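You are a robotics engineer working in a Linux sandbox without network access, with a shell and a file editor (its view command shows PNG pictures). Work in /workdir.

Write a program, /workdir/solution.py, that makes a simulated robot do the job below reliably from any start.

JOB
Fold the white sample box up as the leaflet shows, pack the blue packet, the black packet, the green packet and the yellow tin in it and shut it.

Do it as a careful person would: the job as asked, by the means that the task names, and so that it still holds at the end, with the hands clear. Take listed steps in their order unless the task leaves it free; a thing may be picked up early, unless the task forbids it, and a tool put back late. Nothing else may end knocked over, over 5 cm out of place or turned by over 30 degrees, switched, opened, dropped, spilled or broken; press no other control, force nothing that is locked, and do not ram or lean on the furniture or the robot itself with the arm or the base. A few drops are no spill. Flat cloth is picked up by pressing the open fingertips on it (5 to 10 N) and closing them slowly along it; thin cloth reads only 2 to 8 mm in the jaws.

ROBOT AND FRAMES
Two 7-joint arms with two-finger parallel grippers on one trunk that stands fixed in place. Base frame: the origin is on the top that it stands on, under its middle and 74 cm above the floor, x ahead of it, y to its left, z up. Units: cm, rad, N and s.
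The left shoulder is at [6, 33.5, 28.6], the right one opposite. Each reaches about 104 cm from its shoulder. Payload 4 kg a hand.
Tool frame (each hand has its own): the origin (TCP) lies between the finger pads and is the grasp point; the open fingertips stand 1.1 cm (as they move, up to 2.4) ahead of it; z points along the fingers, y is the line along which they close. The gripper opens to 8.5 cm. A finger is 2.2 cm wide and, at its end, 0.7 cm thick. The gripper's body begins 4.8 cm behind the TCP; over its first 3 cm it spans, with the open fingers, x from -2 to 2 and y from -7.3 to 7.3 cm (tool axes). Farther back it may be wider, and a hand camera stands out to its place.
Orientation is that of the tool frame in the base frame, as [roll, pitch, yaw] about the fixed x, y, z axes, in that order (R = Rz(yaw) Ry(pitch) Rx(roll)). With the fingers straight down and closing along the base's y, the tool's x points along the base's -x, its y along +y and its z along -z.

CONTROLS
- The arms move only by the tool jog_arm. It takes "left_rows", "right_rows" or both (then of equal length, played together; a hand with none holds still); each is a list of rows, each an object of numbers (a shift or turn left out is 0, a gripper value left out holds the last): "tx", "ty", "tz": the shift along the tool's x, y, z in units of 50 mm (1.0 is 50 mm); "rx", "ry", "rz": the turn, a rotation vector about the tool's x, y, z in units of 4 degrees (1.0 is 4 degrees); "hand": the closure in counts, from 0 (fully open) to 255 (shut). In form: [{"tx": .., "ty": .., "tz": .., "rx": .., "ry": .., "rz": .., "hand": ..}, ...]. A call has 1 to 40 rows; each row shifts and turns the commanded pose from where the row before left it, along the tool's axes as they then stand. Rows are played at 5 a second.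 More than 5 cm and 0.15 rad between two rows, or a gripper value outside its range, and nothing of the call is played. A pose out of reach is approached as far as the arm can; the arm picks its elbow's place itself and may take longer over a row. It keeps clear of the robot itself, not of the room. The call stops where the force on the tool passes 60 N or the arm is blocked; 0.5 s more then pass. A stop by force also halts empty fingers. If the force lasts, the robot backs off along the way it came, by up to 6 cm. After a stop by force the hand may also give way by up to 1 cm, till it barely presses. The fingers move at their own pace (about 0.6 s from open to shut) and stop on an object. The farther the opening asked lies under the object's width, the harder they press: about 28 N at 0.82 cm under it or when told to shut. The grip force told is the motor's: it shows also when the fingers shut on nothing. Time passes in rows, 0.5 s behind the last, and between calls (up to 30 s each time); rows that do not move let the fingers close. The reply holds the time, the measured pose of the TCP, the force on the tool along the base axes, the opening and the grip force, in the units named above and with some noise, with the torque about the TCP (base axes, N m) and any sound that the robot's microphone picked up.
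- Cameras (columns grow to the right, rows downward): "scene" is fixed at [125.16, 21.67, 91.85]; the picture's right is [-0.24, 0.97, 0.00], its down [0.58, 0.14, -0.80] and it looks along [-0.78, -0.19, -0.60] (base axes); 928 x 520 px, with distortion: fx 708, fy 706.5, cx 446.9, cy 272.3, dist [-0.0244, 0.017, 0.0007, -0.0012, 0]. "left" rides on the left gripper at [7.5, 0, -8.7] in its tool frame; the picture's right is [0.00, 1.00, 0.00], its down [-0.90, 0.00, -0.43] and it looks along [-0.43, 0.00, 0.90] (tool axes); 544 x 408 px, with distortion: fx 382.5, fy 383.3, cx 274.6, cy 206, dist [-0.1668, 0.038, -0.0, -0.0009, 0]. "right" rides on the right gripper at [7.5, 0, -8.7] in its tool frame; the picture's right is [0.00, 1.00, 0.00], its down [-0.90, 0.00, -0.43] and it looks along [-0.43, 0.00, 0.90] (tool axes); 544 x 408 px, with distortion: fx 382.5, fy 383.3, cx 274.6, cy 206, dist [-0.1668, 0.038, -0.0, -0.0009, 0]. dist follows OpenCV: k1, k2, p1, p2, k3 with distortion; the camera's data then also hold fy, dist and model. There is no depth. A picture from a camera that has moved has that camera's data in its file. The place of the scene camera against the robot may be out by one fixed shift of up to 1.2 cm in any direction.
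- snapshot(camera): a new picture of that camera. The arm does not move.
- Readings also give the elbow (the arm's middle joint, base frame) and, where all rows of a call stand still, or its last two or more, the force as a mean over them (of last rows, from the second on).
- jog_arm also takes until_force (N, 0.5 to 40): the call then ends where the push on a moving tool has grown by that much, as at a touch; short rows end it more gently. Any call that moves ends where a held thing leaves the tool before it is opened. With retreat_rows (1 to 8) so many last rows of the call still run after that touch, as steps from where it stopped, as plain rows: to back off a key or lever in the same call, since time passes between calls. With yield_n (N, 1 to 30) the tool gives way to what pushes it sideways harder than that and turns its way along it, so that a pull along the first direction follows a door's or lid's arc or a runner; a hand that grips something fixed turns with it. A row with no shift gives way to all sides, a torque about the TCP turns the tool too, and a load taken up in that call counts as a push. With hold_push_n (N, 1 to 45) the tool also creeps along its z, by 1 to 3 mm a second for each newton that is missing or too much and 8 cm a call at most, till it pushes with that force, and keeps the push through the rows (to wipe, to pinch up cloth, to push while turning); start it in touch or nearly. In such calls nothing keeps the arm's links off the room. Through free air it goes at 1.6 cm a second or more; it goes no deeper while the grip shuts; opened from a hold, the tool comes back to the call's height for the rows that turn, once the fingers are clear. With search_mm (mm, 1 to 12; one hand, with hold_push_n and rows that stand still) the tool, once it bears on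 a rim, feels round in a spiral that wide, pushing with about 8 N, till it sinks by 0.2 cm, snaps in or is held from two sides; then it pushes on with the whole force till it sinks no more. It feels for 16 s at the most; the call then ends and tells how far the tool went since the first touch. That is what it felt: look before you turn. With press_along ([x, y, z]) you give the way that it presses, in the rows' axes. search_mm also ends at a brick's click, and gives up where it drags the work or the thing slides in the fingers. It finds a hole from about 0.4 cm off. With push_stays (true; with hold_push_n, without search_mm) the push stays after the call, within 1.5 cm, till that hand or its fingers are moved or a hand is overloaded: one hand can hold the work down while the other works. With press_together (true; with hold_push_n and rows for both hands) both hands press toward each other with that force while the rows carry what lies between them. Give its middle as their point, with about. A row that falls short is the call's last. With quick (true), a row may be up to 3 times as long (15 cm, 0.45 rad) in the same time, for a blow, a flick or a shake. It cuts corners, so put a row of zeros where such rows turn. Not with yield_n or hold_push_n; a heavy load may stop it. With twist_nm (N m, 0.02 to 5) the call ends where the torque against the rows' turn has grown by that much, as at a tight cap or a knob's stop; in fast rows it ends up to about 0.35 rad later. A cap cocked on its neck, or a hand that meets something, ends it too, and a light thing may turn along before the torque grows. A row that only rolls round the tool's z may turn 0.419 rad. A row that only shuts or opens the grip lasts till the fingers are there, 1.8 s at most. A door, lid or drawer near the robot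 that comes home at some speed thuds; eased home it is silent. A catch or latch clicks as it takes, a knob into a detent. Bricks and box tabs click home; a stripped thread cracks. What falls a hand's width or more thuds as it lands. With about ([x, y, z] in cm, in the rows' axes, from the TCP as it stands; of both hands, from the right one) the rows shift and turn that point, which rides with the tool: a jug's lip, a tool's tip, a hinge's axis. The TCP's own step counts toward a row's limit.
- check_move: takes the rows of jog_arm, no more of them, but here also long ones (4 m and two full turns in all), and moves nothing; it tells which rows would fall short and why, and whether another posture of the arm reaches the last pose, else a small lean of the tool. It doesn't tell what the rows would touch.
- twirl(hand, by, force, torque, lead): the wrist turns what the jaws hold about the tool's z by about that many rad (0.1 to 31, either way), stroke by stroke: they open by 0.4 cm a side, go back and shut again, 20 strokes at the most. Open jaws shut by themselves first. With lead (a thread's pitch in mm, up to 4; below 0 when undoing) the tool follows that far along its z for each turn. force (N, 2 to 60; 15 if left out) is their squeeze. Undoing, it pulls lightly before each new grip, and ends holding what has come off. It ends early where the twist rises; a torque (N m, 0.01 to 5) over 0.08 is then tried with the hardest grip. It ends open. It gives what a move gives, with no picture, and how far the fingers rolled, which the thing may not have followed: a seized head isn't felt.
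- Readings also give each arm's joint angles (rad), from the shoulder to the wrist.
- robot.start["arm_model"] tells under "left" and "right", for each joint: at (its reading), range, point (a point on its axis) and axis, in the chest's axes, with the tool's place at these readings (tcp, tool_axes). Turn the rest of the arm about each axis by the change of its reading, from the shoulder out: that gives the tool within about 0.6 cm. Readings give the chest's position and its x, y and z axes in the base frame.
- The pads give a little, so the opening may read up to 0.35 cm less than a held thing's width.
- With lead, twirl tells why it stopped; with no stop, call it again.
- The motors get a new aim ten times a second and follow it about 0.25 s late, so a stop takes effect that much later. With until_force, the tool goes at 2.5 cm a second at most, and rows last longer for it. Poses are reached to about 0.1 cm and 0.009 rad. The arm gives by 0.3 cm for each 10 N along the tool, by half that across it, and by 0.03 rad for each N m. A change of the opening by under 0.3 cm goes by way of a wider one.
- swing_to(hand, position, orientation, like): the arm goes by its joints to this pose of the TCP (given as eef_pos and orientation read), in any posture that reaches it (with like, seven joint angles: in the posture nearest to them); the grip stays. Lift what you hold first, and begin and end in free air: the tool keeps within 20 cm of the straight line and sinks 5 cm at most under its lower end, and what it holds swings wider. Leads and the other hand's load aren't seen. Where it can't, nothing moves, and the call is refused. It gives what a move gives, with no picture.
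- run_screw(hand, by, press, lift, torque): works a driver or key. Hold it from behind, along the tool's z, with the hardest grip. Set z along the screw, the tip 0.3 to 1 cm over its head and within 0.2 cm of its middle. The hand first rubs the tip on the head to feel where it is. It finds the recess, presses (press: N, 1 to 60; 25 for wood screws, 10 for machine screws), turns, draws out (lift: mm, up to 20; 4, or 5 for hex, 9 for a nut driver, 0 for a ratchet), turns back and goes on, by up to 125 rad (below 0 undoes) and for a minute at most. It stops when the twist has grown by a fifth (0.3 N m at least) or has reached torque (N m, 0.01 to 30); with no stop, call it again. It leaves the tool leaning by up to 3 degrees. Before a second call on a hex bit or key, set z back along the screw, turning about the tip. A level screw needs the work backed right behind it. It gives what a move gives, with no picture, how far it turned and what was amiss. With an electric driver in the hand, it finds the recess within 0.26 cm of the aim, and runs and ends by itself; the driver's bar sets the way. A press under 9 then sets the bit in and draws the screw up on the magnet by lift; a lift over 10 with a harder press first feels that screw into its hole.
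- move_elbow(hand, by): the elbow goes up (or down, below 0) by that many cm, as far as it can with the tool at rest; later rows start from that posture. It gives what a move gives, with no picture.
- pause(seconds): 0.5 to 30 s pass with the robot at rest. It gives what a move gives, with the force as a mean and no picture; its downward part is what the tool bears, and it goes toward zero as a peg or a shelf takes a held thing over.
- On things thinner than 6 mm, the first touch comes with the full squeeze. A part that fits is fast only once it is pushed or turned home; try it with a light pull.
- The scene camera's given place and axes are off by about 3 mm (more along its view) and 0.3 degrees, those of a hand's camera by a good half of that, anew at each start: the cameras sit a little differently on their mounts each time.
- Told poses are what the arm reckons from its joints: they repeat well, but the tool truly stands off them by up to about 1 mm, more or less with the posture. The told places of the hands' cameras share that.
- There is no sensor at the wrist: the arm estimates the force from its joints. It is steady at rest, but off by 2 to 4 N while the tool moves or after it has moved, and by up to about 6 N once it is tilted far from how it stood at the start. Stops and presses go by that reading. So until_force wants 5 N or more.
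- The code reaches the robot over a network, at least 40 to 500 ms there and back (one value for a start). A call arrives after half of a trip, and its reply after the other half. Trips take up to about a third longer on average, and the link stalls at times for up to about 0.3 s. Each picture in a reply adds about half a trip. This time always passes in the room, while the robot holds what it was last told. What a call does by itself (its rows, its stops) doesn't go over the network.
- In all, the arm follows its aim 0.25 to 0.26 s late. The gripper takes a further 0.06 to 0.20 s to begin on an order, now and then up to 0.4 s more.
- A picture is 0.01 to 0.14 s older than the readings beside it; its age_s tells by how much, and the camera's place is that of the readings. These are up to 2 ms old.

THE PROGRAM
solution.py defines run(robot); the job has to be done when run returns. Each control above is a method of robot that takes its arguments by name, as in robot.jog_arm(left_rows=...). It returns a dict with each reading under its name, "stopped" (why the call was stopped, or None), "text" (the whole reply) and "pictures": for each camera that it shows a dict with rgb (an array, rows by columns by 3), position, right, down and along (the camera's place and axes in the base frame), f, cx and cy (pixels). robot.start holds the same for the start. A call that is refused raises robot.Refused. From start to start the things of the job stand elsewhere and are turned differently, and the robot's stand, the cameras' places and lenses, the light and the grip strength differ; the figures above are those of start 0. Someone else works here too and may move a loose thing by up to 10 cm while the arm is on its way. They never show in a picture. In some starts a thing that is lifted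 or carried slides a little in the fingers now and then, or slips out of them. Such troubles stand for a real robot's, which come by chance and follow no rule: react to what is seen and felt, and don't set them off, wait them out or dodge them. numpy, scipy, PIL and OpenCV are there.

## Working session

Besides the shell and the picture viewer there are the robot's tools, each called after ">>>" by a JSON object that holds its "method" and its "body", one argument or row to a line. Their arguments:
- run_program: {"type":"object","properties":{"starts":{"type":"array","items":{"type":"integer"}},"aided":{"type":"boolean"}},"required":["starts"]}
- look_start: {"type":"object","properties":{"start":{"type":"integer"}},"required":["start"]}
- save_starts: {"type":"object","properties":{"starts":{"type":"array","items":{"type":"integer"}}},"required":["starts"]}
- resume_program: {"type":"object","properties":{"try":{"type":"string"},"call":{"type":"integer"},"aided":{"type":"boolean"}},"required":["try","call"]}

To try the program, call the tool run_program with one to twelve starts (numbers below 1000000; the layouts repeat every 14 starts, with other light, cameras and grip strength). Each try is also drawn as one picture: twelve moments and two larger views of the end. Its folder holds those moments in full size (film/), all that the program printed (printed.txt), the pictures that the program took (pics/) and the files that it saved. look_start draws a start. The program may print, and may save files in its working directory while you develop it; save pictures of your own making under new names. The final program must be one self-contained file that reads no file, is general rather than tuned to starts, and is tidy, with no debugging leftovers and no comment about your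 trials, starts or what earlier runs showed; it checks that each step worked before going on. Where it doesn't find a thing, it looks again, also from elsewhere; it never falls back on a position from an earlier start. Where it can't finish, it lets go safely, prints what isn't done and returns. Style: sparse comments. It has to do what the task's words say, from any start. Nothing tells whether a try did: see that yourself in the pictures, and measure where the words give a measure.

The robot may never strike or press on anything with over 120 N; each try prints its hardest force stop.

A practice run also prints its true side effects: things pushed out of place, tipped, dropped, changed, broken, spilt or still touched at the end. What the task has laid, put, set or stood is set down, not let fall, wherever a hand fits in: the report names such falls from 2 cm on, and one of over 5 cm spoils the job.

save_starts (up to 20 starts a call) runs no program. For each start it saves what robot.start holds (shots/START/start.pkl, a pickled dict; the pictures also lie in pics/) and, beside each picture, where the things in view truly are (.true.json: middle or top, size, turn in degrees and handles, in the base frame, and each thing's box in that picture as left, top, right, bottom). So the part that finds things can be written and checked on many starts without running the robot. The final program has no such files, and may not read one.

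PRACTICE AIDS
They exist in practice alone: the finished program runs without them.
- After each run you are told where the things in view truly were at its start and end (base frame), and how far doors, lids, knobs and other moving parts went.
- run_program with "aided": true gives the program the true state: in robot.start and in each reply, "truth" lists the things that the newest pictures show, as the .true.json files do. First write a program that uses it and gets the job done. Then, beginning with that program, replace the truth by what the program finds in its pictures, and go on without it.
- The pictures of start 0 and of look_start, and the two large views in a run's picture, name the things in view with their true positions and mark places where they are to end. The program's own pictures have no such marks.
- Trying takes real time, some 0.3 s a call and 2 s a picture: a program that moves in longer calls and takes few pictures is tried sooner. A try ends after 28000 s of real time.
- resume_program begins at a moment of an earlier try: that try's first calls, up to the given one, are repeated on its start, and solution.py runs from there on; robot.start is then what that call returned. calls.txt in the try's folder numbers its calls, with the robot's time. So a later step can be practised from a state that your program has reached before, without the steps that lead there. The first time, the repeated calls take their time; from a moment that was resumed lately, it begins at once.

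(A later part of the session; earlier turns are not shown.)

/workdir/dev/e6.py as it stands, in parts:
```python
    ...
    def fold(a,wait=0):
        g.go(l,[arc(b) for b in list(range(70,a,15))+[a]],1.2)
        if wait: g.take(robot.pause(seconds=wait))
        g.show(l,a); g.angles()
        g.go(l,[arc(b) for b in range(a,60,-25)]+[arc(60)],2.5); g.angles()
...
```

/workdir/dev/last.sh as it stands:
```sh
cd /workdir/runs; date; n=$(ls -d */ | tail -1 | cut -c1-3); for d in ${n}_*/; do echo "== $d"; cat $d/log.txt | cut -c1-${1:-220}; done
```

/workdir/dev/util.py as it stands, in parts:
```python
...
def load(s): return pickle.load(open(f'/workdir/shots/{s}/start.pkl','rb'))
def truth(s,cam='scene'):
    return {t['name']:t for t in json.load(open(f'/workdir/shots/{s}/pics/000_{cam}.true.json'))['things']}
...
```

```bash
sh /workdir/dev/last.sh 170
```

```text
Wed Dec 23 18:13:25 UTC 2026
== 011_start21/
start 5
hold right t 3.6 p [-1.15  3.85  2.47] cmd-p [0.15 0.15 0.13] F [ 5.44  6.3  20.83] gap 0.0 gf 33.3
   ANG {} [52.4, 13.6, 0.1] 177.0 0
   >> stopped in row 6 (left hand): the force on the tool changed by as much as was asked
table left t 8.8 p [15.36 -2.48  1.09] cmd-p [0. 0. 0.] F [ 0.15 -0.89  2.2 ] gap 8.51 gf 0.1
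z0 0.03000000000000025
pre left t 10.6 p [14.42 -2.58  1.09] cmd-p [-0.82  0.08  0.05] F [12.89 -3.23  6.2 ] gap 8.56 gf 0.2
 right t 10.6 p [-1.37  3.84  2.45] cmd-p [0.56 0.37 0.15] F [ 6.55  8.85 42.4 ] gap 0.0 gf 33.9
   ANG {} [52.8, 13.9, 0.1] 177.0 0
5 left t 11.6 p [14.38 -2.62  1.37] cmd-p [-0.79  0.12  0.16] F [10.03 -2.18  0.9 ] gap 8.51 gf 0.2
   ANG {'right side': 3.2} [52.9, 13.9, 0.1] 177.0 0
10 left t 12.7 p [14.28 -2.65  1.79] cmd-p [-0.74  0.15  0.19] F [11.17 -3.02  0.9 ] gap 8.51 gf 0.1
   ANG {'right side': 8.0} [52.9, 13.9, 0.1] 177.0 0
15 left t 13.8 p [14.19 -2.65  2.2 ] cmd-p [-0.72  0.15  0.21] F [ 9.86 -2.79 -0.8 ] gap 8.51 gf 0.1
   ANG {'right side': 12.5} [53.0, 13.9, 0.1] 177.0 0
22 left t 15.1 p [14.   -2.68  2.77] cmd-p [-0.68  0.18  0.23] F [ 9.8  -1.59 -1.1 ] gap 8.49 gf 0.0
   ANG {'right side': 18.9} [53.0, 13.9, 0.1] 177.0 0
30 left t 16.3 p [13.69 -2.61  3.52] cmd-p [-0.61  0.11  0.12] F [ 9.21 -1.92  1.1 ] gap 8.51 gf 0.1
   ANG {'right side': 26.4} [53.0, 13.9, 0.1] 177.0 0
45 left t 18.0 p [12.53 -2.5   4.74] cmd-p [-0.05 -0.   -0.04] F [1.47 0.68 0.5 ] gap 8.51 gf 0.1
   ANG {'right side': 7.3} [53.0, 13.9, 0.1] 177.0 0
   ANG {'right side': 7.3} [53.0, 13.9, 0.1] 177.0 0
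== 011_start35/
start 35
hold right t 3.6 p [-1.07  3.87  2.55] cmd-p [0.07 0.13 0.05] F [ 6.98  6.12 21.78] gap 0.0 gf 22.6
   ANG {} [52.3, 13.6, 0.1] 177.0 0
   >> stopped in row 6 (left hand): the force on the tool changed by as much as was asked
table left t 9.0 p [15.36 -2.48  1.09] cmd-p [0. 0. 0.] F [-0.66  1.07 -0.1 ] gap 8.53 gf 0.0
z0 0.03000000000000025
pre left t 10.8 p [14.36 -2.6   1.1 ] cmd-p [-0.76  0.1   0.04] F [12.15 -0.57  3.7 ] gap 8.53 gf 0.3
 right t 10.8 p [-1.35  3.78  2.52] cmd-p [0.45 0.32 0.08] F [ 8.01  9.63 42.8 ] gap 0.0 gf 22.5
   ANG {} [52.7, 13.8, 0.1] 177.0 0
5 left t 12.0 p [14.28 -2.66  1.34] cmd-p [-0.69  0.16  0.19] F [10.09 -1.47 -1.6 ] gap 8.53 gf 0.2
   ANG {'right side': 2.9} [52.8, 13.8, 0.1] 177.0 0
10 left t 13.1 p [14.22 -2.69  1.75] cmd-p [-0.68  0.19  0.23] F [ 9.67 -1.1  -3.  ] gap 8.53 gf 0.7
   ANG {'right side': 7.7} [52.9, 13.8, 0.1] 177.0 0
15 left t 14.2 p [14.09 -2.7   2.19] cmd-p [-0.62  0.2   0.22] F [ 9.09 -1.43 -3.3 ] gap 8.53 gf 0.0
   ANG {'right side': 12.7} [52.9, 13.9, 0.1] 177.0 0
22 left t 15.6 p [13.91 -2.71  2.8 ] cmd-p [-0.59  0.21  0.2 ] F [ 7.66 -2.9  -3.1 ] gap 8.53 gf 0.0
   ANG {'right side': 19.6} [52.9, 13.9, 0.1] 177.0 0
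30 left t 16.9 p [13.67 -2.71  3.37] cmd-p [-0.59  0.21  0.27] F [ 7.25 -2.62 -2.  ] gap 8.53 gf 0.0
   ANG {'right side': 26.8} [52.9, 13.9, 0.1] 177.0 0
45 left t 18.6 p [12.85 -2.67  4.59] cmd-p [-0.37  0.17  0.11] F [ 5.24 -2.53  0.5 ] gap 8.53 gf 0.3
   ANG {'right side': 43.5} [53.0, 13.9, 0.1] 177.0 0
   ANG {'right side': 16.9} [53.0, 13.9, 0.1] 177.0 0
== 011_start7/
start 7
hold right t 3.8 p [-0.08  3.95  2.55] cmd-p [0.08 0.05 0.05] F [ 3.94  8.23 21.21] gap 0.0 gf 17.8
   ANG {} [52.3, 13.6, 0.2] 177.0 0
   >> stopped in row 7 (left hand): the force on the tool changed by as much as was asked
table left t 9.4 p [  0.01 -20.3    1.09] cmd-p [0. 0. 0.] F [0.29 0.12 0.1 ] gap 8.51 gf 0.0
z0 0.03000000000000025
pre left t 10.8 p [  0.04 -19.85   1.16] cmd-p [-0.04  0.55 -0.02] F [ 0.82 -6.07 -0.2 ] gap 8.51 gf 0.0
 right t 10.8 p [-0.05  4.02  2.53] cmd-p [0.15 0.08 0.07] F [ 5.49  9.9  29.4 ] gap 0.0 gf 17.9
3 left t 11.8 p [  0.06 -19.83   1.63] cmd-p [-0.06  0.57  0.03] F [ 1.48 -7.13 -0.5 ] gap 8.51 gf 0.1
   ANG {'wall top': 0.8, 'front wall': 2.0} [52.4, 13.6, 0.2] 177.0 0
6 left t 13.0 p [  0.02 -19.8    2.16] cmd-p [-0.02  0.57  0.08] F [ 1.08 -7.25 -0.6 ] gap 8.51 gf 0.1
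   ANG {'inner wall': 2.1, 'wall top': 2.4, 'front wall': 3.3} [52.4, 13.6, 0.2] 177.0 0
10 left t 14.2 p [  0.04 -19.67   2.99] cmd-p [-0.04  0.55  0.  ] F [ 0.33 -6.39  1.4 ] gap 8.51 gf 0.1
   ANG {'inner wall': 4.5, 'wall top': 5.0, 'front wall': 4.9} [52.4, 13.6, 0.2] 177.0 0
15 left t 15.3 p [  0.05 -19.41   3.99] cmd-p [-0.05  0.49 -0.06] F [-1.3  -5.78  0.6 ] gap 8.51 gf 0.0
   ANG {'inner wall': 7.0, 'wall top': 7.7, 'front wall': 7.8} [52.4, 13.6, 0.1] 177.0 0
22 left t 16.7 p [  0.03 -18.9    5.23] cmd-p [-0.03  0.39 -0.03] F [-0.56 -6.44  0.7 ] gap 8.51 gf 0.0
   ANG {'inner wall': 10.4, 'wall top': 11.3, 'front wall': 11.3} [52.4, 13.6, 0.1] 177.0 0
30 left t 18.3 p [  0.05 -17.87   6.53] cmd-p [-0.05  0.    0.04] F [0.39 0.22 1.1 ] gap 8.51 gf 0.0
   ANG {'inner wall': -1.1, 'wall top': -0.9, 'front wall': 1.0} [52.4, 13.6, 0.2] 177.0 0
45 left t 20.2 p [  0.05 -16.23   8.86] cmd-p [-0.05  0.03 -0.01] F [-2.08  1.39  0.2 ] gap 8.51 gf 0.0
   ANG {'inner wall': -1.1, 'wall top': -0.9, 'front wall': 1.0} [52.4, 13.6, 0.2] 177.0 0
   ANG {'inner wall': -1.1, 'wall top': -0.9, 'front wall': 1.0} [52.4, 13.6, 0.2] 177.0 0
```

```bash
cd /workdir/dev; cat > lib2.py <<'E'
import numpy as np, cv2, time, pickle, json, glob
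from scipy.spatial.transform import Rotation as Rot
np.set_printoptions(precision=2,suppress=True,linewidth=160)
X,Y,Z=np.eye(3)
rad=np.radians
sin=lambda a:np.sin(rad(a)); cos=lambda a:np.cos(rad(a))
fl=lambda v:[float(x) for x in v]
def log(*a):
    with open('log.txt','a') as f: print(*a,file=f)
def unit(v):
    v=np.asarray(v,float); return v/np.linalg.norm(v)
def frame(z,y):
    z=unit(z); y=np.asarray(y,float); y=unit(y-z*(y@z)); return np.stack([np.cross(y,z),y,z],1)
def facing(z,x):
    return frame(z,np.cross(z,x))
def rv(v): return cv2.Rodrigues(np.asarray(v,float))[0]
def logm(R): return Rot.from_matrix(R).as_rotvec()
def tipz(gap): return np.sqrt(5.7**2-(gap/2-.55)**2)-3.29
def cnt(gap): return float(np.clip(255*(1-gap/8.5),0,255))
class Kin:
    def __init__(s,start,h):
        m=start['arm_model'][h]; C=np.array(start['chest axes']).T; o=np.array(start['chest position'])
        s.at=np.array(m['at']); s.lim=np.array(m['range']); s.pt=np.array(m['point'])@C.T+o
        s.ax=np.array([unit(a) for a in m['axis']])@C.T; s.tcp=C@m['tcp']+o
        s.R0=Rot.from_matrix(C@np.array(m['tool_axes']).T).as_matrix()
    def fk(s,q):
        R=np.eye(3); t=np.zeros(3); P=[];A=[]
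        for i in range(7):
            P.append(R@s.pt[i]+t); A.append(R@s.ax[i])
            Q=rv(s.ax[i]*(q[i]-s.at[i])); t=t+R@(s.pt[i]-Q@s.pt[i]); R=R@Q
        return R@s.tcp+t,R@s.R0,np.array(P),np.array(A)
    def ik(s,p,R,q,n=8):
        q=np.array(q,float)
        for k in range(n):
            a,Q,P,A=s.fk(q); e=np.r_[(p-a)/30,logm(R@Q.T)]
            J=np.vstack([np.cross(A,a-P).T/30,A.T]); d=J.T@np.linalg.solve(J@J.T+1e-3*np.eye(6),e)
            q=q+d*min(1,.5/(np.abs(d).max()+1e-9))
        return q
class Rig:
    def __init__(s,robot):
        s.robot=robot; s.truth={}; s.r=None; s.calls=0; s.take(robot.start)
        if s.r is None: s.take(robot.pause(seconds=.5))
        if not s.truth: s.snap('scene')
        s.cmd={h:s.pose(h) for h in('left','right')}
        st=robot.start if 'arm_model' in robot.start else pickle.load(open('/workdir/shots/7/start.pkl','rb'))
        s.kin={h:Kin(st,h) for h in('left','right')}; s.box()
    def take(s,r):
        s.calls+=1
        s.r=r if 'left_eef_pos' in r else s.r
        if r.get('truth') and r.get('pictures'): s.fresh={t['name'].replace('white sample box ',''):t for t in r['truth']}; s.truth.update(s.fresh)
        s.extra=[l for l in r['text'].split('\n') if not l.startswith(('left_','right_','clock','chest','left joints allow','right joints allow','taken'))]
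        if s.extra and s.calls>1: log('   >>',' | '.join(s.extra).split('; the commanded')[0])
        return r
    def pose(s,h):
        return np.array(s.r[h+'_eef_pos'],float),Rot.from_euler('xyz',s.r[h+'_orientation']).as_matrix()
    def q(s,h): return np.array(s.r[h+'_joint angles'])
    def force(s,h): return np.array(s.r.get(h+'_mean force',s.r[h+'_force']))
    def sync(s,h): s.cmd[h]=s.pose(h)
    def play(s,ways,step=4,turn=.14,**kw):
        """ways: {hand:[(p,R,gap)]} in the base frame"""
        rows={h:[] for h in ways}; cur={h:s.cmd[h] for h in ways}
        for k in range(max(map(len,ways.values()))):
            tg={h:w[min(k,len(w)-1)] for h,w in ways.items()}; n=1
            for h,w in tg.items():
                n=max(n,int(np.ceil(max(np.linalg.norm(w[0]-cur[h][0])/step,np.linalg.norm(logm(cur[h][1].T@w[1]))/turn))))
            for h,w in tg.items():
                p,R=cur[h]; v=logm(R.T@w[1])/n; d=(w[0]-p)/n
                for i in range(n):
                    row=dict(zip(('tx','ty','tz','rx','ry','rz'),fl(R.T@d/5)+fl(v/rad(4))))
                    if len(w)>2 and w[2] is not None: row['hand']=cnt(w[2])
                    rows[h].append(row); R=R@rv(v)
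                cur[h]=w[:2]
        for i in range(0,len(rows[h]),40):
            r=s.take(s.robot.jog_arm(**{h+'_rows':x[i:i+40] for h,x in rows.items()},**kw))
            if r['stopped']:
                for h in ways: s.sync(h)
                return r
        for h in ways:
            s.cmd[h]=cur[h]
            if np.linalg.norm(cur[h][0]-s.pose(h)[0])>1.8: log('   SHORT',h,cur[h][0]-s.pose(h)[0]); s.sync(h)
        return r
    def go(s,h,way,step=4,turn=.14,**kw): return s.play({h:way},step,turn,**kw)
    def route(s,h,tg,high):
        p0,R0=s.cmd[h]; p1,R1=tg[:2]; best=None
        sw=np.cross(R0[:,2],R1[:,2]); sw=sw*np.arccos(np.clip(R0[:,2]@R1[:,2],-1,1))/(np.linalg.norm(sw)+1e-9)
        tw=logm((rv(sw)@R0).T@R1)[2]
        a=np.r_[p0[:2],max(p0[2],high)]; b=np.r_[p1[:2],max(p1[2],high)]
        for t in(tw,tw-2*np.pi*np.sign(tw)):
            way=[(a+(b-a)*u,rv(sw*u)@R0@rv(Z*t*u)) for u in np.linspace(0,1,5)]; q=s.q(h)
            for w in way: q=s.kin[h].ik(*w,q)
            if best is None or abs(q[6])<best[0]: best=abs(q[6]),way
        if best[0]>3: log('   j7',best[0])
        g=tg[2] if len(tg)>2 else None
        return best[1][:1]+[(*w,g) for w in best[1][1:]]+[tg]
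    def travel(s,tgs,high=12): return s.play({h:s.route(h,t,high) for h,t in tgs.items()})
    def wait(s,t): return s.take(s.robot.pause(seconds=t))
    def snap(s,c): return s.take(s.robot.snapshot(camera=c))
    def box(s):
        t=s.truth['inside']; s.B=rv([0,0,rad(t['yaw'])]); s.c=np.array(t['top'])*[1,1,0]-s.B@[0,.17,0]
    def W(s,*p): return s.c+s.B@np.array(p,float)
    def V(s,*p): return s.B@np.array(p,float)
    def at(s,pt,R,gap=8.5,off=(0,0,0),cmd=None):
        """pose that puts the fingertip point (+off, box axes) at pt; R in box axes"""
        return s.W(*(np.array(pt,float)-off-R[:,2]*tipz(gap))),s.B@R,gap if cmd is None else cmd
    def angles(s,cam='scene',tag=''):
        s.snap(cam); t=s.fresh.get('white sample box',{})
        log('   ANG',tag,' '.join('%s=%.0f'%(''.join(w[0] for w in k.split())+('ng' if 'wing' in k else ''),v['now']) for k,v in sorted(s.fresh.items()) if 'now' in v and abs(v['now'])>1),'|',t.get('centre'),t.get('yaw'),t.get('tilt'))
    def show(s,h,tag=''):
        p,R=s.pose(h); log(tag,h[0],'t',s.r['clock'],'p',s.B.T@(p-s.c),'err',s.B.T@(s.cmd[h][0]-p),'F',np.round(s.B.T@s.force(h)),'gap',s.r[h+'_finger_gap'])
    def hold(s,h,tg,F=22):
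        up=(tg[0]+.4*Z,*tg[1:]); s.travel({h:up})
        s.go(h,[up]*4,hold_push_n=F,push_stays=True,press_along=fl(tg[1].T@-Z)); s.sync(h)
E
cat > steps.py <<'E'
def down(d,t):
    """fingers' direction when the tool leans back from push direction d by t degrees"""
    return np.array(d,float)*sin(t)-Z*cos(t)
def squeeze(g,hands,y,hinge,L,end,dwell):
    def P(sg,u,z,t=0):
        d=-sg*X; R=facing(down(d,t),-d)
        return g.at((sg*(hinge+u),y,z),R,off=-1.1*R[:,0])
    both=lambda pts:{h:[P(sg,*p) for p in pts] for sg,h in hands.items()}
    arc=lambda a,r:(r*cos(a)+.15*sin(a),.15+r*sin(a)-.15*cos(a))
    def show(tag):
        for h in hands.values(): g.show(h,tag)
        g.angles()
    g.travel({h:P(sg,L+.8,1) for sg,h in hands.items()})
    g.play(both([(L+.7,-.1),(L,-.1),(L-1.1,-.08)]),.4); show('pre')
    g.play(both([arc(a,L-p) for a,p in((10,1.1),(20,1),(30,.9),(42,.7))]),.4); show('up')
    g.play(both([arc(30,L),(L+.5,1),(L+.5,.15)]),1); show('rest')
    g.play(both([(L-.4,.15),(L*cos(30)-.4,.15+L*(sin(30)-sin(15))),(L*cos(50)-.2,L*(sin(50)-sin(18))),(L*cos(70),.6*L,8),arc(90,.7*L)+(12,)]),.6); show('90')
    g.play(both([arc(a,.72*L)+(12,) for a in np.linspace(110,end,4)]),.6); g.wait(dwell); show('over')
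    g.play(both([arc(120,.75*L)+(12,),arc(90,.8*L)+(12,),(2.5,.9*L,12),(3,8,12)]),1.2); show('done')
def ear(g,h,sx,sy,end=3.0):
    R=frame(-Z,X); 
    if (g.B@R)[1,0]*(1 if h=='left' else -1)<0: R=frame(-Z,-X)
    def P(u,v,gap=8.5,z=3.3):
        return g.at((sx*(8.65+u),sy*(7.33+v),z),R,gap,off=-sx*X*gap/2)
    g.travel({h:P(3.5,4.2,z=7)},8)
    g.go(h,[P(3.2,4.2),P(0,4.2),P(-2.2,3),P(-3.2,1.2)],.8); g.angles(tag='90')
    g.go(h,[P(-3.6,-1.5),P(-3.4,-3.6)],.8); g.angles(tag='130')
    g.go(h,[P(-3,-3.9,5),P(-1.6,-4,1.9)],.5); g.wait(2); g.show(h); g.angles(tag='pinch')
    g.go(h,[P(-2,-4,4),P(-2,-4,4,z=8)],1.5); g.angles(tag='rest')
E
cat > e.py <<'E'
def run(robot):
    g=Rig(robot)
    squeeze(g,{-1:'left',1:'right'},1.5,8.65,5.1,141,7); g.box(); log('call',g.calls-1,g.q('left'),g.q('right'))
    R=frame(-Z,Y) if (g.B@frame(-Z,Y))[0,0]<0 else frame(-Z,-Y)
    g.hold('right',g.at((0,19.5,.3),R)); g.show('right'); log('call',g.calls-1)
    ear(g,'left',-1,-1); ear(g,'left',1,-1)
E
cat lib2.py steps.py e.py > ../solution.py
```

```text
(no output)
```

>>> {"method": "run_program", "body": {
  "starts": [7],
  "aided": true
}}

```text
start 7: the program ran to its end; ended at 66 s after 36 calls; force stops 0; side effects: kit box lid is still touched; picture: runs/012_start7/film.png
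truly, at the start (base frame, cm): white sample box middle [52.2, 13.5, 0.2], turned 177.0 degrees; blue packet middle [45.0, 42.5, 1.0], turned 176.0 degrees; white sample box inside top [52.2, 13.3, 0.3], turned 177.0 degrees; black packet middle [42.9, 56.3, 0.9], turned 22.0 degrees; green packet middle [53.5, 51.1, 1.0], turned 156.0 degrees; yellow tin middle [61.8, 44.5, 0.9], turned -1.0 degrees; white sample box right back ear middle [40.5, 3.9, 0.2], turned to 0.0 degrees (shut 90.0, open 0.0); leaflet middle [16.5, -5.2, 13.3], turned 90.0 degrees; white sample box right lid wing middle [41.1, -6.2, 0.2], turned to 0.0 degrees (shut 90.0, open 0.0); white sample box right side middle [41.0, 14.0, 0.2], turned to -0.0 degrees (shut 90.0, open 0.0); white sample box back wall middle [51.7, 3.3, 0.2], turned to -0.0 degrees (shut 90.0, open 0.0); white sample box lid middle [51.2, -6.4, 0.2], turned to -0.0 degrees (shut 90.0, open 0.0); white sample box inner wall middle [53.0, 29.4, 0.2], turned to -0.0 degrees (shut 90.0, open 0.0); white sample box right front ear middle [41.5, 24.3, 0.2], turned to -0.0 degrees (shut 90.0, open 0.0); white sample box wall top middle [52.9, 26.6, 0.2], turned to -0.0 degrees (shut 90.0, open 0.0); white sample box lid flap middle [50.8, -15.6, 0.2], turned to 0.0 degrees (shut 90.0, open 0.0)
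truly, at the end (base frame, cm): white sample box middle [50.7, 13.0, 0.2], turned 175.0 degrees; blue packet middle [45.0, 42.5, 1.0], turned 176.0 degrees; white sample box inside top [50.7, 12.8, 0.3], turned 175.0 degrees; black packet middle [42.9, 56.3, 0.9], turned 22.0 degrees; green packet middle [53.5, 51.1, 1.0], turned 156.0 degrees; yellow tin middle [61.8, 44.5, 0.9], turned -1.0 degrees; white sample box lid middle [49.0, -6.8, 0.1], turned to 0.0 degrees (shut 90.0, open 0.0); white sample box back wall middle [49.8, 2.8, 0.2], turned to -0.0 degrees (shut 90.0, open 0.0); white sample box lid flap middle [48.2, -16.1, 0.2], turned to 0.1 degrees (shut 90.0, open 0.0); white sample box right lid wing middle [38.8, -6.3, 0.2], turned to 0.8 degrees (shut 90.0, open 0.0); white sample box left lid wing middle [59.1, -8.0, 0.2], turned to 0.1 degrees (shut 90.0, open 0.0); white sample box right side middle [39.5, 14.0, 0.5], turned to 8.7 degrees (shut 90.0, open 0.0); white sample box right front ear middle [40.4, 24.2, 0.5], turned to 0.0 degrees (shut 90.0, open 0.0); white sample box right back ear middle [38.7, 3.8, 0.5], turned to 0.1 degrees (shut 90.0, open 0.0); white sample box left back ear middle [60.9, 1.9, 0.9], turned to -0.0 degrees (shut 90.0, open 0.0); white sample box front wall middle [51.6, 23.2, 0.2], turned to 0.1 degrees (shut 90.0, open 0.0)
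truly, parts that move: white sample box right back ear turns from 90 (shut) to 0 (open) degrees: 0 at the start, 0 to 0.1 on the way, 0.1 at the end; white sample box right lid wing turns from 90 (shut) to 0 (open) degrees: 0 at the start, 0 to 0.8 on the way, 0.8 at the end; white sample box right side turns from 90 (shut) to 0 (open) degrees: -0 at the start, -0 to 10.9 on the way, 8.7 at the end; white sample box back wall turns from 90 (shut) to 0 (open) degrees: -0 at the start, -0.1 to 1.3 on the way, -0 at the end; white sample box lid turns from 90 (shut) to 0 (open) degrees: -0 at the start, -0 to -0 on the way, 0 at the end; white sample box inner wall turns from 90 (shut) to 0 (open) degrees: -0 at the start, -0 to -0 on the way, -0 at the end; white sample box right front ear turns from 90 (shut) to 0 (open) degrees: -0 at the start, -0 to -0 on the way, 0 at the end; white sample box wall top turns from 90 (shut) to 0 (open) degrees: -0 at the start, -0 to -0 on the way, -0 at the end
```

```bash
sh /workdir/dev/last.sh 170
```

```text
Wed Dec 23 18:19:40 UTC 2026
== 012_start7/
pre l t 8.6 p [-14.77   1.39   1.49] err [ 1.02  0.11 -0.52] F [-17.   2.   1.] gap 8.51
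pre r t 8.6 p [14.94  1.39  1.08] err [-1.19  0.11 -0.11] F [18.  3.  9.] gap 8.58
   ANG   | [52.1, 13.6, 0.4] 177.0 1
up l t 11.2 p [-12.94   1.56   3.9 ] err [-0.18 -0.06  0.13] F [ 1.  1. -0.] gap 8.51
up r t 11.2 p [12.91  1.71  4.01] err [ 0.21 -0.21  0.02] F [-3.  2.  1.] gap 8.51
   ANG  ls=16 rs=11 | [50.0, 13.6, 0.2] 177.0 0
rest l t 13.0 p [-15.27   1.47   1.13] err [-0.08  0.03  0.07] F [-0. -0. -0.] gap 8.51
rest r t 13.0 p [15.35  1.41  1.37] err [ 0.    0.09 -0.17] F [-1.  0.  3.] gap 8.51
   ANG  bw=1 ls=16 rs=4 | [50.0, 13.6, 0.8] 177.0 4
90 l t 16.5 p [-10.     1.53   4.48] err [-0.09 -0.03  0.03] F [-1. -1. -1.] gap 8.51
90 r t 16.5 p [10.03  1.51  4.55] err [ 0.06 -0.01 -0.04] F [0. 0. 3.] gap 8.51
   ANG  ls=16 rs=9 | [50.7, 13.0, 0.2] 175.0 0
over l t 26.7 p [-7.08  1.47  3.42] err [-0.11  0.03 -0.05] F [-1.  0.  0.] gap 8.51
over r t 26.7 p [7.12 1.5  3.41] err [ 0.06 -0.   -0.04] F [-1.  1.  3.] gap 8.51
   ANG  ls=16 rs=9 | [50.7, 13.0, 0.2] 175.0 0
done l t 29.3 p [-12.88   1.5    8.85] err [-0.07  0.   -0.06] F [0. 2. 0.] gap 8.51
done r t 29.3 p [12.88  1.53  8.89] err [ 0.07 -0.03 -0.1 ] F [1. 1. 2.] gap 8.51
   ANG  ls=16 rs=9 | [50.7, 13.0, 0.2] 175.0 0
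call 14 [ 0.29  1.15 -0.1   0.63  0.03  1.56 -0.29] [1.13 0.76 0.15 1.51 0.11 0.78 1.99]
 r t 33.9 p [-0.01 19.47  1.31] err [0. 0. 0.] F [ 3.  4. 14.] gap 8.58
call 16
   ANG 90 ls=16 | [50.7, 13.0, 0.2] 175.0 0
   ANG 130 ls=16 | [50.7, 13.0, 0.2] 175.0 0
 l t 48.4 p [-7.91 -3.36  5.75] err [-0.09  0.03 -0.05] F [ 1.  1. -0.] gap 1.92
   ANG pinch ls=16 | [50.7, 13.0, 0.2] 175.0 0
   ANG rest ls=16 | [50.7, 13.0, 0.2] 175.0 0
   ANG 90 rs=9 | [50.7, 13.0, 0.2] 175.0 0
   ANG 130 rs=9 | [50.7, 13.0, 0.2] 175.0 0
 l t 64.0 p [ 8.09 -3.33  5.79] err [-0.09 -0.   -0.09] F [ 1.  1. -1.] gap 1.92
   ANG pinch rs=9 | [50.7, 13.0, 0.2] 175.0 0
   ANG rest rs=9 | [50.7, 13.0, 0.2] 175.0 0
```

```bash
cd /workdir/dev; python - <<'E'
s=open('steps.py').read()
a=s.index("    g.travel({h:P(sg,L+.8,1)"); b=s.index("    g.play(both([arc(a,.72*L)")
s=s[:a]+'''    g.travel({h:P(sg,L+.8,1,-6) for sg,h in hands.items()})
    g.play(both([(L+.7,-.15,-6),(L,-.15,-6),(L-1.4,-.25,-6)]),.4); show('pre')
    g.play(both([arc(a,L-p)+(-6,) for a,p in((10,1.4),(20,1.2),(28,1.0))]),.3); show('up')
    g.play(both([arc(20,L-.4)+(-6,),(L+.1,.9,-3),(L+.5,.6),(L+.5,0)]),.6); show('rest')
    c=lambda a,p:((L-p)*cos(a),(L-p)*sin(a)-L*sin(9))
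    g.play(both([(L-.7,0),c(25,.8),c(40,.7)]),.4); show('40')
    g.play(both([c(55,.5),(L*cos(70)-.2,.62*L,6)]),.5); show('70')
    g.play(both([arc(90,.7*L)+(12,)]),.6); show('90')
'''+s[b:]
open('steps.py','w').write(s)
E
cat > e.py <<'E'
def run(robot):
    g=Rig(robot)
    squeeze(g,{-1:'left',1:'right'},1.5,8.65,5.1,141,7); g.box(); log('call',g.calls-1,g.q('left'),g.q('right'))
    if min(g.truth[k]['now'] for k in('left side','right side'))<60: return
    R=frame(-Z,Y) if (g.B@frame(-Z,Y))[0,0]<0 else frame(-Z,-Y)
    g.hold('right',g.at((0,19.5,.3),R)); g.show('right'); log('call',g.calls-1)
    ear(g,'left',-1,-1); ear(g,'left',1,-1)
E
cat lib2.py steps.py e.py > ../solution.py
```

```text
(no output)
```

>>> {"method": "run_program", "body": {
  "starts": [7],
  "aided": true
}}

```text
start 7: the program ran to its end; ended at 32 s after 18 calls; force stops 0; side effects: none; picture: runs/013_start7/film.png
truly, at the start (base frame, cm): white sample box middle [52.2, 13.5, 0.2], turned 177.0 degrees; blue packet middle [45.0, 42.5, 1.0], turned 176.0 degrees; white sample box inside top [52.2, 13.3, 0.3], turned 177.0 degrees; black packet middle [42.9, 56.3, 0.9], turned 22.0 degrees; green packet middle [53.5, 51.1, 1.0], turned 156.0 degrees; yellow tin middle [61.8, 44.5, 0.9], turned -1.0 degrees; white sample box right back ear middle [40.5, 3.9, 0.2], turned to 0.0 degrees (shut 90.0, open 0.0); leaflet middle [16.5, -5.2, 13.3], turned 90.0 degrees; white sample box right lid wing middle [41.1, -6.2, 0.2], turned to 0.0 degrees (shut 90.0, open 0.0); white sample box right side middle [41.0, 14.0, 0.2], turned to -0.0 degrees (shut 90.0, open 0.0); white sample box back wall middle [51.7, 3.3, 0.2], turned to -0.0 degrees (shut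 90.0, open 0.0); white sample box lid middle [51.2, -6.4, 0.2], turned to -0.0 degrees (shut 90.0, open 0.0); white sample box inner wall middle [53.0, 29.4, 0.2], turned to -0.0 degrees (shut 90.0, open 0.0); white sample box right front ear middle [41.5, 24.3, 0.2], turned to -0.0 degrees (shut 90.0, open 0.0); white sample box wall top middle [52.9, 26.6, 0.2], turned to -0.0 degrees (shut 90.0, open 0.0); white sample box lid flap middle [50.8, -15.6, 0.2], turned to 0.0 degrees (shut 90.0, open 0.0)
truly, at the end (base frame, cm): white sample box middle [54.6, 13.3, 0.2], turned 177.0 degrees; blue packet middle [45.0, 42.5, 1.0], turned 176.0 degrees; white sample box inside top [54.6, 13.1, 0.3], turned 177.0 degrees; black packet middle [42.9, 56.3, 0.9], turned 22.0 degrees; green packet middle [53.5, 51.1, 1.0], turned 156.0 degrees; yellow tin middle [61.8, 44.5, 0.9], turned -1.0 degrees; white sample box left side middle [63.4, 12.9, 2.7], turned to 86.8 degrees (shut 90.0, open 0.0); white sample box right side middle [43.4, 13.9, 0.2], turned to 0.3 degrees (shut 90.0, open 0.0); white sample box left back ear middle [63.4, 2.7, 2.7], turned to -10.3 degrees (shut 90.0, open 0.0); white sample box right back ear middle [42.9, 3.7, 0.2], turned to 0.2 degrees (shut 90.0, open 0.0); white sample box left front ear middle [64.4, 23.0, 2.7], turned to -10.2 degrees (shut 90.0, open 0.0); white sample box right front ear middle [43.9, 24.1, 0.2], turned to 0.1 degrees (shut 90.0, open 0.0); white sample box back wall middle [54.1, 3.1, 0.2], turned to -0.0 degrees (shut 90.0, open 0.0); white sample box front wall middle [55.1, 23.5, 0.2], turned to 0.2 degrees (shut 90.0, open 0.0); white sample box wall top middle [55.2, 26.4, 0.2], turned to -0.0 degrees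 (shut 90.0, open 0.0); white sample box left lid wing middle [63.7, -7.4, 0.2], turned to 1.3 degrees (shut 90.0, open 0.0)
truly, parts that move: white sample box right back ear turns from 90 (shut) to 0 (open) degrees: 0 at the start, 0 to 0.2 on the way, 0.2 at the end; white sample box right lid wing turns from 90 (shut) to 0 (open) degrees: 0 at the start, 0 to 0.1 on the way, 0.1 at the end; white sample box right side turns from 90 (shut) to 0 (open) degrees: -0 at the start, -0 to 15.2 on the way, 0.3 at the end; white sample box back wall turns from 90 (shut) to 0 (open) degrees: -0 at the start, -0.4 to 0.8 on the way, -0 at the end; white sample box lid turns from 90 (shut) to 0 (open) degrees: -0 at the start, -0 to -0 on the way, -0 at the end; white sample box inner wall turns from 90 (shut) to 0 (open) degrees: -0 at the start, -0 to -0 on the way, -0 at the end; white sample box right front ear turns from 90 (shut) to 0 (open) degrees: -0 at the start, -0 to 0.1 on the way, 0.1 at the end; white sample box wall top turns from 90 (shut) to 0 (open) degrees: -0 at the start, -0 to -0 on the way, -0 at the end
```

```bash
sh /workdir/dev/last.sh 170
```

```text
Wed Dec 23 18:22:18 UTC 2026
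== 013_start7/
pre l t 8.8 p [-14.69   1.28   1.59] err [ 1.35  0.22 -0.68] F [-21.   1.   1.] gap 8.51
pre r t 8.8 p [14.8   1.41  1.19] err [-1.46  0.09 -0.28] F [21.  6. 11.] gap 8.58
   ANG  ls=5 | [52.1, 13.6, 0.2] 177.0 0
up l t 11.4 p [-14.19   1.33   3.73] err [ 0.86  0.17 -0.63] F [-12.   1.   4.] gap 8.51
up r t 11.4 p [14.4   1.41  2.97] err [-1.07  0.09  0.13] F [13.  0. -1.] gap 8.51
   ANG  ls=33 rs=15 | [52.3, 13.6, 0.3] 177.0 1
rest l t 13.5 p [-15.3    1.45   1.08] err [-0.05  0.05 -0.03] F [-0. -1.  1.] gap 8.51
rest r t 13.5 p [15.3   1.53  1.13] err [ 0.05 -0.03 -0.08] F [-0.  1.  3.] gap 8.51
   ANG  ls=13 rs=2 | [52.2, 13.4, 0.2] 177.0 0
40 l t 16.1 p [-13.83   1.36   3.85] err [ 0.71  0.14 -0.77] F [-10.   1.   3.] gap 8.58
40 r t 16.1 p [13.98  1.4   3.  ] err [-0.86  0.1   0.08] F [12.  1.  1.] gap 8.51
   ANG  ls=53 rs=11 | [52.9, 13.5, 0.6] 177.0 3
70 l t 17.8 p [-11.55   1.42   4.21] err [ 0.15  0.08 -0.12] F [-5. -2. -0.] gap 8.51
70 r t 17.8 p [11.75  1.5   4.12] err [-0.35  0.   -0.03] F [6. 1. 0.] gap 8.51
   ANG  ls=125 rs=7 | [55.2, 13.3, 1.4] 177.0 6
90 l t 19.4 p [-10.02   1.49   4.76] err [-0.07  0.01 -0.25] F [-1. -0.  3.] gap 8.51
90 r t 19.4 p [10.09  1.41  4.67] err [ 0.    0.09 -0.16] F [-1.  2.  3.] gap 8.51
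   ANG  lbe=-1 lfe=-1 ls=135 | [56.2, 13.3, 0.2] 177.0 0
over l t 29.5 p [-7.33  1.52  3.97] err [ 0.15 -0.02 -0.6 ] F [-3. -0.  9.] gap 8.58
over r t 29.5 p [7.11 1.49 3.5 ] err [ 0.07  0.01 -0.13] F [-1.  1.  1.] gap 8.51
   ANG  lbe=-25 lfe=-25 ls=147 | [54.5, 13.3, 0.2] 177.0 0
done l t 32.1 p [-12.86   1.46   8.92] err [-0.09  0.04 -0.13] F [-1.  1.  1.] gap 8.51
done r t 32.1 p [12.93  1.5   8.96] err [ 0.02  0.   -0.17] F [-0.  1.  1.] gap 8.51
   ANG  lbe=-10 lfe=-10 llwng=1 ls=87 | [54.6, 13.3, 0.2] 177.0 0
call 18 [ 0.29  1.15 -0.11  0.65  0.04  1.55 -0.3 ] [1.15 0.76 0.19 1.5  0.07 0.79 2.02]
```

```bash
cd /workdir/dev; cat > /tmp/fit.py <<'E'
import sys; sys.path.insert(0,'/workdir/dev')
from lib2 import *
st=pickle.load(open('/workdir/shots/7/start.pkl','rb'))
B=rv([0,0,rad(177)]); c=np.array([52.2,13.5,0])
D=[('left',[-14.69,1.28,1.59],[1.35,.22,-.68],[-21,1,1],-6),('right',[14.8,1.41,1.19],[-1.46,.09,-.28],[21,6,11],-6),
('left',[-14.19,1.33,3.73],[.86,.17,-.63],[-12,1,4],-6),('right',[14.4,1.41,2.97],[-1.07,.09,.13],[13,0,-1],-6),
('left',[-13.83,1.36,3.85],[.71,.14,-.77],[-10,1,3],0),('right',[13.98,1.4,3],[-.86,.1,.08],[12,1,1],0),('left',[-7.33,1.52,3.97],[.15,-.02,-.6],[-3,0,9],12),
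('left',[-14.77,1.39,1.49],[1.02,.11,-.52],[-17,2,1],0),('right',[14.94,1.39,1.08],[-1.19,.11,-.11],[18,3,9],0)]
seed={'left':[.29,1.15,-.11,.65,.04,1.55,-.3],'right':[1.15,.76,.19,1.5,.07,.79,2.02]}
A=[];b=[]
for h,p,e,F,t in D:
    k=Kin(st,h); d=-np.sign(p[0])*X; R=B@facing(d*sin(t)-Z*cos(t),-d); q=k.ik(c+B@p,R,seed[h],20)
    a,Q,P,Ax=k.fk(q); J=B.T@np.cross(Ax,a-P).T/100
    M=J*(J.T@np.array(F,float))
    A.append(np.stack([M[:,:4].sum(1),M[:,4:].sum(1)],1)); b.append(-np.array(e)/100)
A=np.vstack(A); b=np.hstack(b); x=np.linalg.lstsq(A,b,rcond=None)[0]; print(1/x); print((np.c_[(A@x).reshape(-1,3),b.reshape(-1,3)]*100))
E
python /tmp/fit.py
```

```text
[890.75 415.54]
[[-1.3  -0.11  0.82 -1.35 -0.22  0.68]
 [ 1.47 -0.05  0.01  1.46 -0.09  0.28]
 [-0.83  0.01  0.65 -0.86 -0.17  0.63]
 [ 1.03 -0.1  -0.21  1.07 -0.09 -0.13]
 [-0.66 -0.    0.47 -0.71 -0.14  0.77]
 [ 0.89 -0.07 -0.17  0.86 -0.1  -0.08]
 [-0.35  0.05  0.45 -0.15  0.02  0.6 ]
 [-1.02 -0.01  0.62 -1.02 -0.11  0.52]
 [ 1.22 -0.17  0.01  1.19 -0.11  0.11]]
```

```bash
cd /workdir/dev; python - <<'E'
s=open('lib2.py').read()
s=s.replace("""    def at(s,pt,R,gap=8.5,off=(0,0,0),cmd=None):""","""    def give(s,h):
        a,Q,P,A=s.kin[h].fk(s.q(h)); J=np.cross(A,a-P).T
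        return J/np.array([900]*4+[420]*3)@J.T/100
    def at(s,pt,R,gap=8.5,off=(0,0,0),cmd=None,F=(0,0,0)):""")
s=s.replace("s.B@R,gap if cmd is None else cmd","s.B@R,gap if cmd is None else cmd,s.V(*F)")
s=s.replace("""        rows={h:[] for h in ways}; cur""","""        ways={h:[(w[0]+s.give(h)@w[3],*w[1:3]) if len(w)>3 else w for w in way] for h,way in ways.items()}
        rows={h:[] for h in ways}; cur""")
s=s.replace("s.pose(h)[0])>1.8","s.pose(h)[0])>3")
s=s[:s.index("    def hold(")]+'''    def hold(s,h,tg,F=30):
        s.go(h,[(tg[0]+.5*Z,*tg[1:3])]); s.go(h,[tg[:3],(*tg[:3],-F*Z)],.4)
    def lift(s,h,z=9):
        p,R=s.pose(h); s.go(h,[(p,R),(np.r_[p[:2],max(z,p[2])],R)],3)
'''
open('lib2.py','w').write(s)
s=open('steps.py').read()
a=s.index("def squeeze"); b=s.index("def ear")
s=s[:a]+'''def fold(g,h,o,out,L,end,dwell,N=11,xs=1):
    o=np.array(o,float)
    def P(u,z,t=0,F=(0,0,0)):
        R=facing(down(-out,t),out*xs); return g.at(o+u*out+z*Z,R,off=-1.1*xs*R[:,0],F=F)
    rad_=lambda a:out*cos(a)+Z*sin(a); tan_=lambda a:Z*cos(a)-out*sin(a)
    arc=lambda a,r:(r*cos(a)+.15*sin(a),.15+r*sin(a)-.15*cos(a))
    def show(tag): g.show(h,tag); g.angles()
    yield P(L+.8,1)
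    g.go(h,[P(L+.7,0,0,-2*Z),P(L,0,0,-2*Z),P(L,0,0,-N*out-2*Z)],.4); show('pre')
    g.go(h,[P(*arc(a,L),0,-N*rad_(a)+3*tan_(a)) for a in(4,15,30)],.35); show('up')
    g.go(h,[P(*arc(12,L)),P(L+.5,.6),P(L+.5,0)],.6); show('rest')
    c=lambda a:(L*cos(a),L*(sin(a)-sin(8)))
    g.go(h,[P(L,0,0,-8*out)]+[P(*c(a),0,-8*rad_(a)+3*tan_(a)) for a in(25,42)],.45); show('40')
    g.go(h,[P(L*cos(60),.6*L,8,-4*out),P(*arc(90,.7*L),12,-5*out)],.6); show('90')
    g.go(h,[P(*arc(a,.72*L),12,7*tan_(a)) for a in np.linspace(110,end,4)],.6); g.wait(dwell); show('over')
    g.go(h,[P(*arc(120,.75*L),12),P(*arc(90,.8*L),12),P(2,.9*L,12),P(2.5,8,12)],1.2); show('done')
    yield
def sides(g,hands):
    for sg in(-1,1):
        w,h=hands[sg],hands[-sg]
        f=fold(g,w,(sg*8.65,0,0),sg*X,5.1,138,6); H=g.at((-sg*5,0,.3),facing(-Z,-sg*X))
        g.travel({w:next(f),h:(H[0]+Z,*H[1:])},8); g.hold(h,H,32); g.show(h,'hold'); next(f); g.lift(h); g.box()
'''+s[b:]
open('steps.py','w').write(s)
E
cat > e.py <<'E'
def run(robot):
    g=Rig(robot)
    sides(g,{-1:'left',1:'right'}); log('call',g.calls-1,g.q('left'),g.q('right'))
    if min(g.truth[k]['now'] for k in('left side','right side'))<60: return
    H=g.at((0,19.5,.3),facing(-Z,X)); g.travel({'right':(H[0]+Z,*H[1:])},9)
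    g.hold('right',H,25); g.show('right'); log('call',g.calls-1)
    ear(g,'left',-1,-1); ear(g,'left',1,-1)
E
cat lib2.py steps.py e.py > ../solution.py
```

```text
(no output)
```

>>> {"method": "run_program", "body": {
  "starts": [7],
  "aided": true
}}

```text
start 7: the program ran to its end; ended at 102 s after 61 calls; force stops 0; side effects: kit box lid is still touched; picture: runs/014_start7/film.png
truly, at the start (base frame, cm): white sample box middle [52.2, 13.5, 0.2], turned 177.0 degrees; blue packet middle [45.0, 42.5, 1.0], turned 176.0 degrees; white sample box inside top [52.2, 13.3, 0.3], turned 177.0 degrees; black packet middle [42.9, 56.3, 0.9], turned 22.0 degrees; green packet middle [53.5, 51.1, 1.0], turned 156.0 degrees; yellow tin middle [61.8, 44.5, 0.9], turned -1.0 degrees; white sample box right back ear middle [40.5, 3.9, 0.2], turned to 0.0 degrees (shut 90.0, open 0.0); leaflet middle [16.5, -5.2, 13.3], turned 90.0 degrees; white sample box right lid wing middle [41.1, -6.2, 0.2], turned to 0.0 degrees (shut 90.0, open 0.0); white sample box right side middle [41.0, 14.0, 0.2], turned to -0.0 degrees (shut 90.0, open 0.0); white sample box back wall middle [51.7, 3.3, 0.2], turned to -0.0 degrees (shut 90.0, open 0.0); white sample box lid middle [51.2, -6.4, 0.2], turned to -0.0 degrees (shut 90.0, open 0.0); white sample box inner wall middle [53.0, 29.4, 0.2], turned to -0.0 degrees (shut 90.0, open 0.0); white sample box right front ear middle [41.5, 24.3, 0.2], turned to -0.0 degrees (shut 90.0, open 0.0); white sample box wall top middle [52.9, 26.6, 0.2], turned to -0.0 degrees (shut 90.0, open 0.0); white sample box lid flap middle [50.8, -15.6, 0.2], turned to 0.0 degrees (shut 90.0, open 0.0)
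truly, at the end (base frame, cm): white sample box middle [50.9, 13.2, 0.2], turned 179.0 degrees; blue packet middle [45.0, 42.5, 1.0], turned 176.0 degrees; white sample box inside top [50.9, 13.0, 0.3], turned 179.0 degrees; black packet middle [42.9, 56.3, 0.9], turned 22.0 degrees; green packet middle [53.5, 51.1, 1.0], turned 156.0 degrees; yellow tin middle [61.8, 44.5, 0.9], turned -1.0 degrees; white sample box lid middle [50.6, -6.7, 0.2], turned to 0.0 degrees (shut 90.0, open 0.0); white sample box right side middle [41.8, 13.4, 2.7], turned to 80.4 degrees (shut 90.0, open 0.0); white sample box back wall middle [50.7, 3.0, 0.2], turned to -0.0 degrees (shut 90.0, open 0.0); white sample box lid flap middle [50.4, -16.0, 0.2], turned to 0.1 degrees (shut 90.0, open 0.0); white sample box right front ear middle [42.0, 23.6, 2.7], turned to -0.0 degrees (shut 90.0, open 0.0); white sample box right lid wing middle [40.4, -6.9, 0.2], turned to 0.1 degrees (shut 90.0, open 0.0); white sample box left lid wing middle [60.7, -7.2, 0.2], turned to 0.1 degrees (shut 90.0, open 0.0); white sample box right back ear middle [41.6, 3.2, 2.7], turned to -0.8 degrees (shut 90.0, open 0.0); white sample box left back ear middle [59.9, 2.9, 2.7], turned to -1.2 degrees (shut 90.0, open 0.0); white sample box front wall middle [51.1, 23.4, 0.2], turned to 0.1 degrees (shut 90.0, open 0.0)
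truly, parts that move: white sample box right back ear turns from 90 (shut) to 0 (open) degrees: 0 at the start, -5.8 to 0.1 on the way, -0.8 at the end; white sample box right lid wing turns from 90 (shut) to 0 (open) degrees: 0 at the start, 0 to 0.1 on the way, 0.1 at the end; white sample box right side turns from 90 (shut) to 0 (open) degrees: -0 at the start, -0 to 137.4 on the way, 80.4 at the end; white sample box back wall turns from 90 (shut) to 0 (open) degrees: -0 at the start, -0 to 2 on the way, -0 at the end; white sample box lid turns from 90 (shut) to 0 (open) degrees: -0 at the start, -0 to 0.8 on the way, 0 at the end; white sample box inner wall turns from 90 (shut) to 0 (open) degrees: -0 at the start, -0 to 1.3 on the way, 1.3 at the end; white sample box right front ear turns from 90 (shut) to 0 (open) degrees: -0 at the start, -5.8 to -0 on the way, -0 at the end; white sample box wall top turns from 90 (shut) to 0 (open) degrees: -0 at the start, -0 to 4.6 on the way, 0.4 at the end
```

```bash
sh /workdir/dev/last.sh 170
```

```text
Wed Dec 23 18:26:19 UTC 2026
== 014_start7/
hold r t 8.9 p [4.96 0.26 1.28] err [ 0.67  0.57 -1.56] F [-3. -1. 21.] gap 8.64
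pre l t 10.9 p [-14.67   0.     0.82] err [ 0.52  0.11 -0.24] F [-7.  2.  0.] gap 8.51
   ANG   | [52.0, 13.5, 0.2] 177.0 0
up l t 13.4 p [-13.97  -0.     3.21] err [ 0.48  0.09 -0.11] F [-9.  0.  0.] gap 8.51
   ANG  ls=29 | [51.8, 13.5, 0.2] 177.0 0
rest l t 15.6 p [-15.31  -0.06   0.93] err [-0.04  0.06  0.12] F [-1.  1. -1.] gap 8.51
   ANG  ls=11 | [51.8, 13.5, 0.2] 177.0 0
40 l t 18.6 p [-13.2    0.07   3.32] err [ 0.23 -0.01 -0.  ] F [-5.  1. -0.] gap 8.51
   ANG  ls=44 | [51.8, 13.5, 0.2] 177.0 0
90 l t 20.8 p [-9.92  0.    4.34] err [0.12 0.05 0.02] F [-5.  0. -1.] gap 8.51
   ANG  ls=88 | [51.8, 13.5, 0.2] 177.0 0
over l t 29.7 p [-7.24 -0.06  3.41] err [ 0.28  0.07 -0.23] F [-7.  1.  4.] gap 8.58
   ANG  lbe=-4 lfe=-4 ls=137 | [51.8, 13.5, 0.2] 177.0 0
done l t 32.3 p [-12.38  -0.13   8.76] err [-0.06  0.13  0.03] F [0. 0. 0.] gap 8.51
   ANG  lbe=-1 ls=80 | [51.8, 13.5, 0.2] 177.0 0
hold l t 40.4 p [-4.9  -0.14  1.32] err [ 0.78 -0.18 -1.19] F [-4.  2. 17.] gap 8.58
pre r t 42.6 p [14.82 -0.06  1.09] err [-0.79  0.24 -0.  ] F [10.  0.  4.] gap 8.51
   ANG  lbe=-1 ls=80 | [51.8, 13.5, 0.2] 177.0 0
up r t 45.1 p [14.27  0.03  3.38] err [-0.84  0.18  0.25] F [12. -0.  1.] gap 8.51
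   ANG  ls=80 rs=27 | [51.9, 13.5, 0.2] 177.0 0
rest r t 47.5 p [15.35 -0.02  1.1 ] err [-0.    0.02 -0.05] F [0. 2. 4.] gap 8.51
   ANG  ls=80 rs=10 | [51.9, 13.5, 0.2] 177.0 0
40 r t 50.4 p [13.57  0.01  3.66] err [-0.6   0.16  0.06] F [ 8. -1.  3.] gap 8.51
   ANG  ls=80 rs=42 | [51.8, 13.5, 0.2] 177.0 0
90 r t 52.6 p [10.03 -0.04  4.31] err [-0.32  0.1   0.26] F [ 5. -0.  1.] gap 8.51
   ANG  ls=80 rs=90 | [51.8, 13.5, 0.2] 177.0 0
over r t 61.2 p [7.41 0.06 3.46] err [-0.35  0.16 -0.1 ] F [6. 1. 5.] gap 8.51
   ANG  ls=80 rbe=-6 rfe=-6 rs=137 | [51.8, 13.5, 0.2] 177.0 0
done r t 63.7 p [12.47 -0.01  8.85] err [-0.02  0.01 -0.06] F [1. 1. 1.] gap 8.51
   ANG  ls=80 rs=80 | [51.8, 13.5, 0.2] 177.0 0
call 38 [ 0.29  0.76 -0.12  1.48  0.11  0.89 -0.39] [ 0.73  0.88 -0.61  1.43  0.8   1.01  1.49]
 r t 70.5 p [ 0.04 19.61  1.33] err [ 0.44  0.29 -0.81] F [-3. -1. 14.] gap 8.58
call 41
   ANG 90 bw=2 fw=-12 lbe=-2 lfe=22 ls=120 wt=5 | [50.9, 13.3, 0.6] 179.0 3
   ANG 130 fw=-1 lbe=-1 lfe=2 ls=133 | [50.7, 13.2, 0.2] 179.0 0
 l t 85.0 p [-8.02 -3.45  5.66] err [0.02 0.12 0.04] F [-2.  1. -0.] gap 1.79
   ANG pinch lbe=-1 lfe=3 ls=115 | [50.7, 13.2, 0.2] 179.0 0
   ANG rest lbe=-1 lfe=5 ls=80 | [50.7, 13.3, 0.2] 179.0 0
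   ANG 90 iw=1 rs=81 | [50.9, 13.2, 0.2] 179.0 0
   ANG 130 rs=80 | [50.9, 13.2, 0.2] 179.0 0
 l t 100.3 p [ 8.07 -3.52  5.68] err [-0.07  0.19  0.02] F [ 2. -0.  0.] gap 1.95
   ANG pinch rs=103 | [50.9, 13.2, 0.2] 179.0 0
   ANG rest lbe=-1 rs=80 | [50.9, 13.2, 0.2] 179.0 0
```

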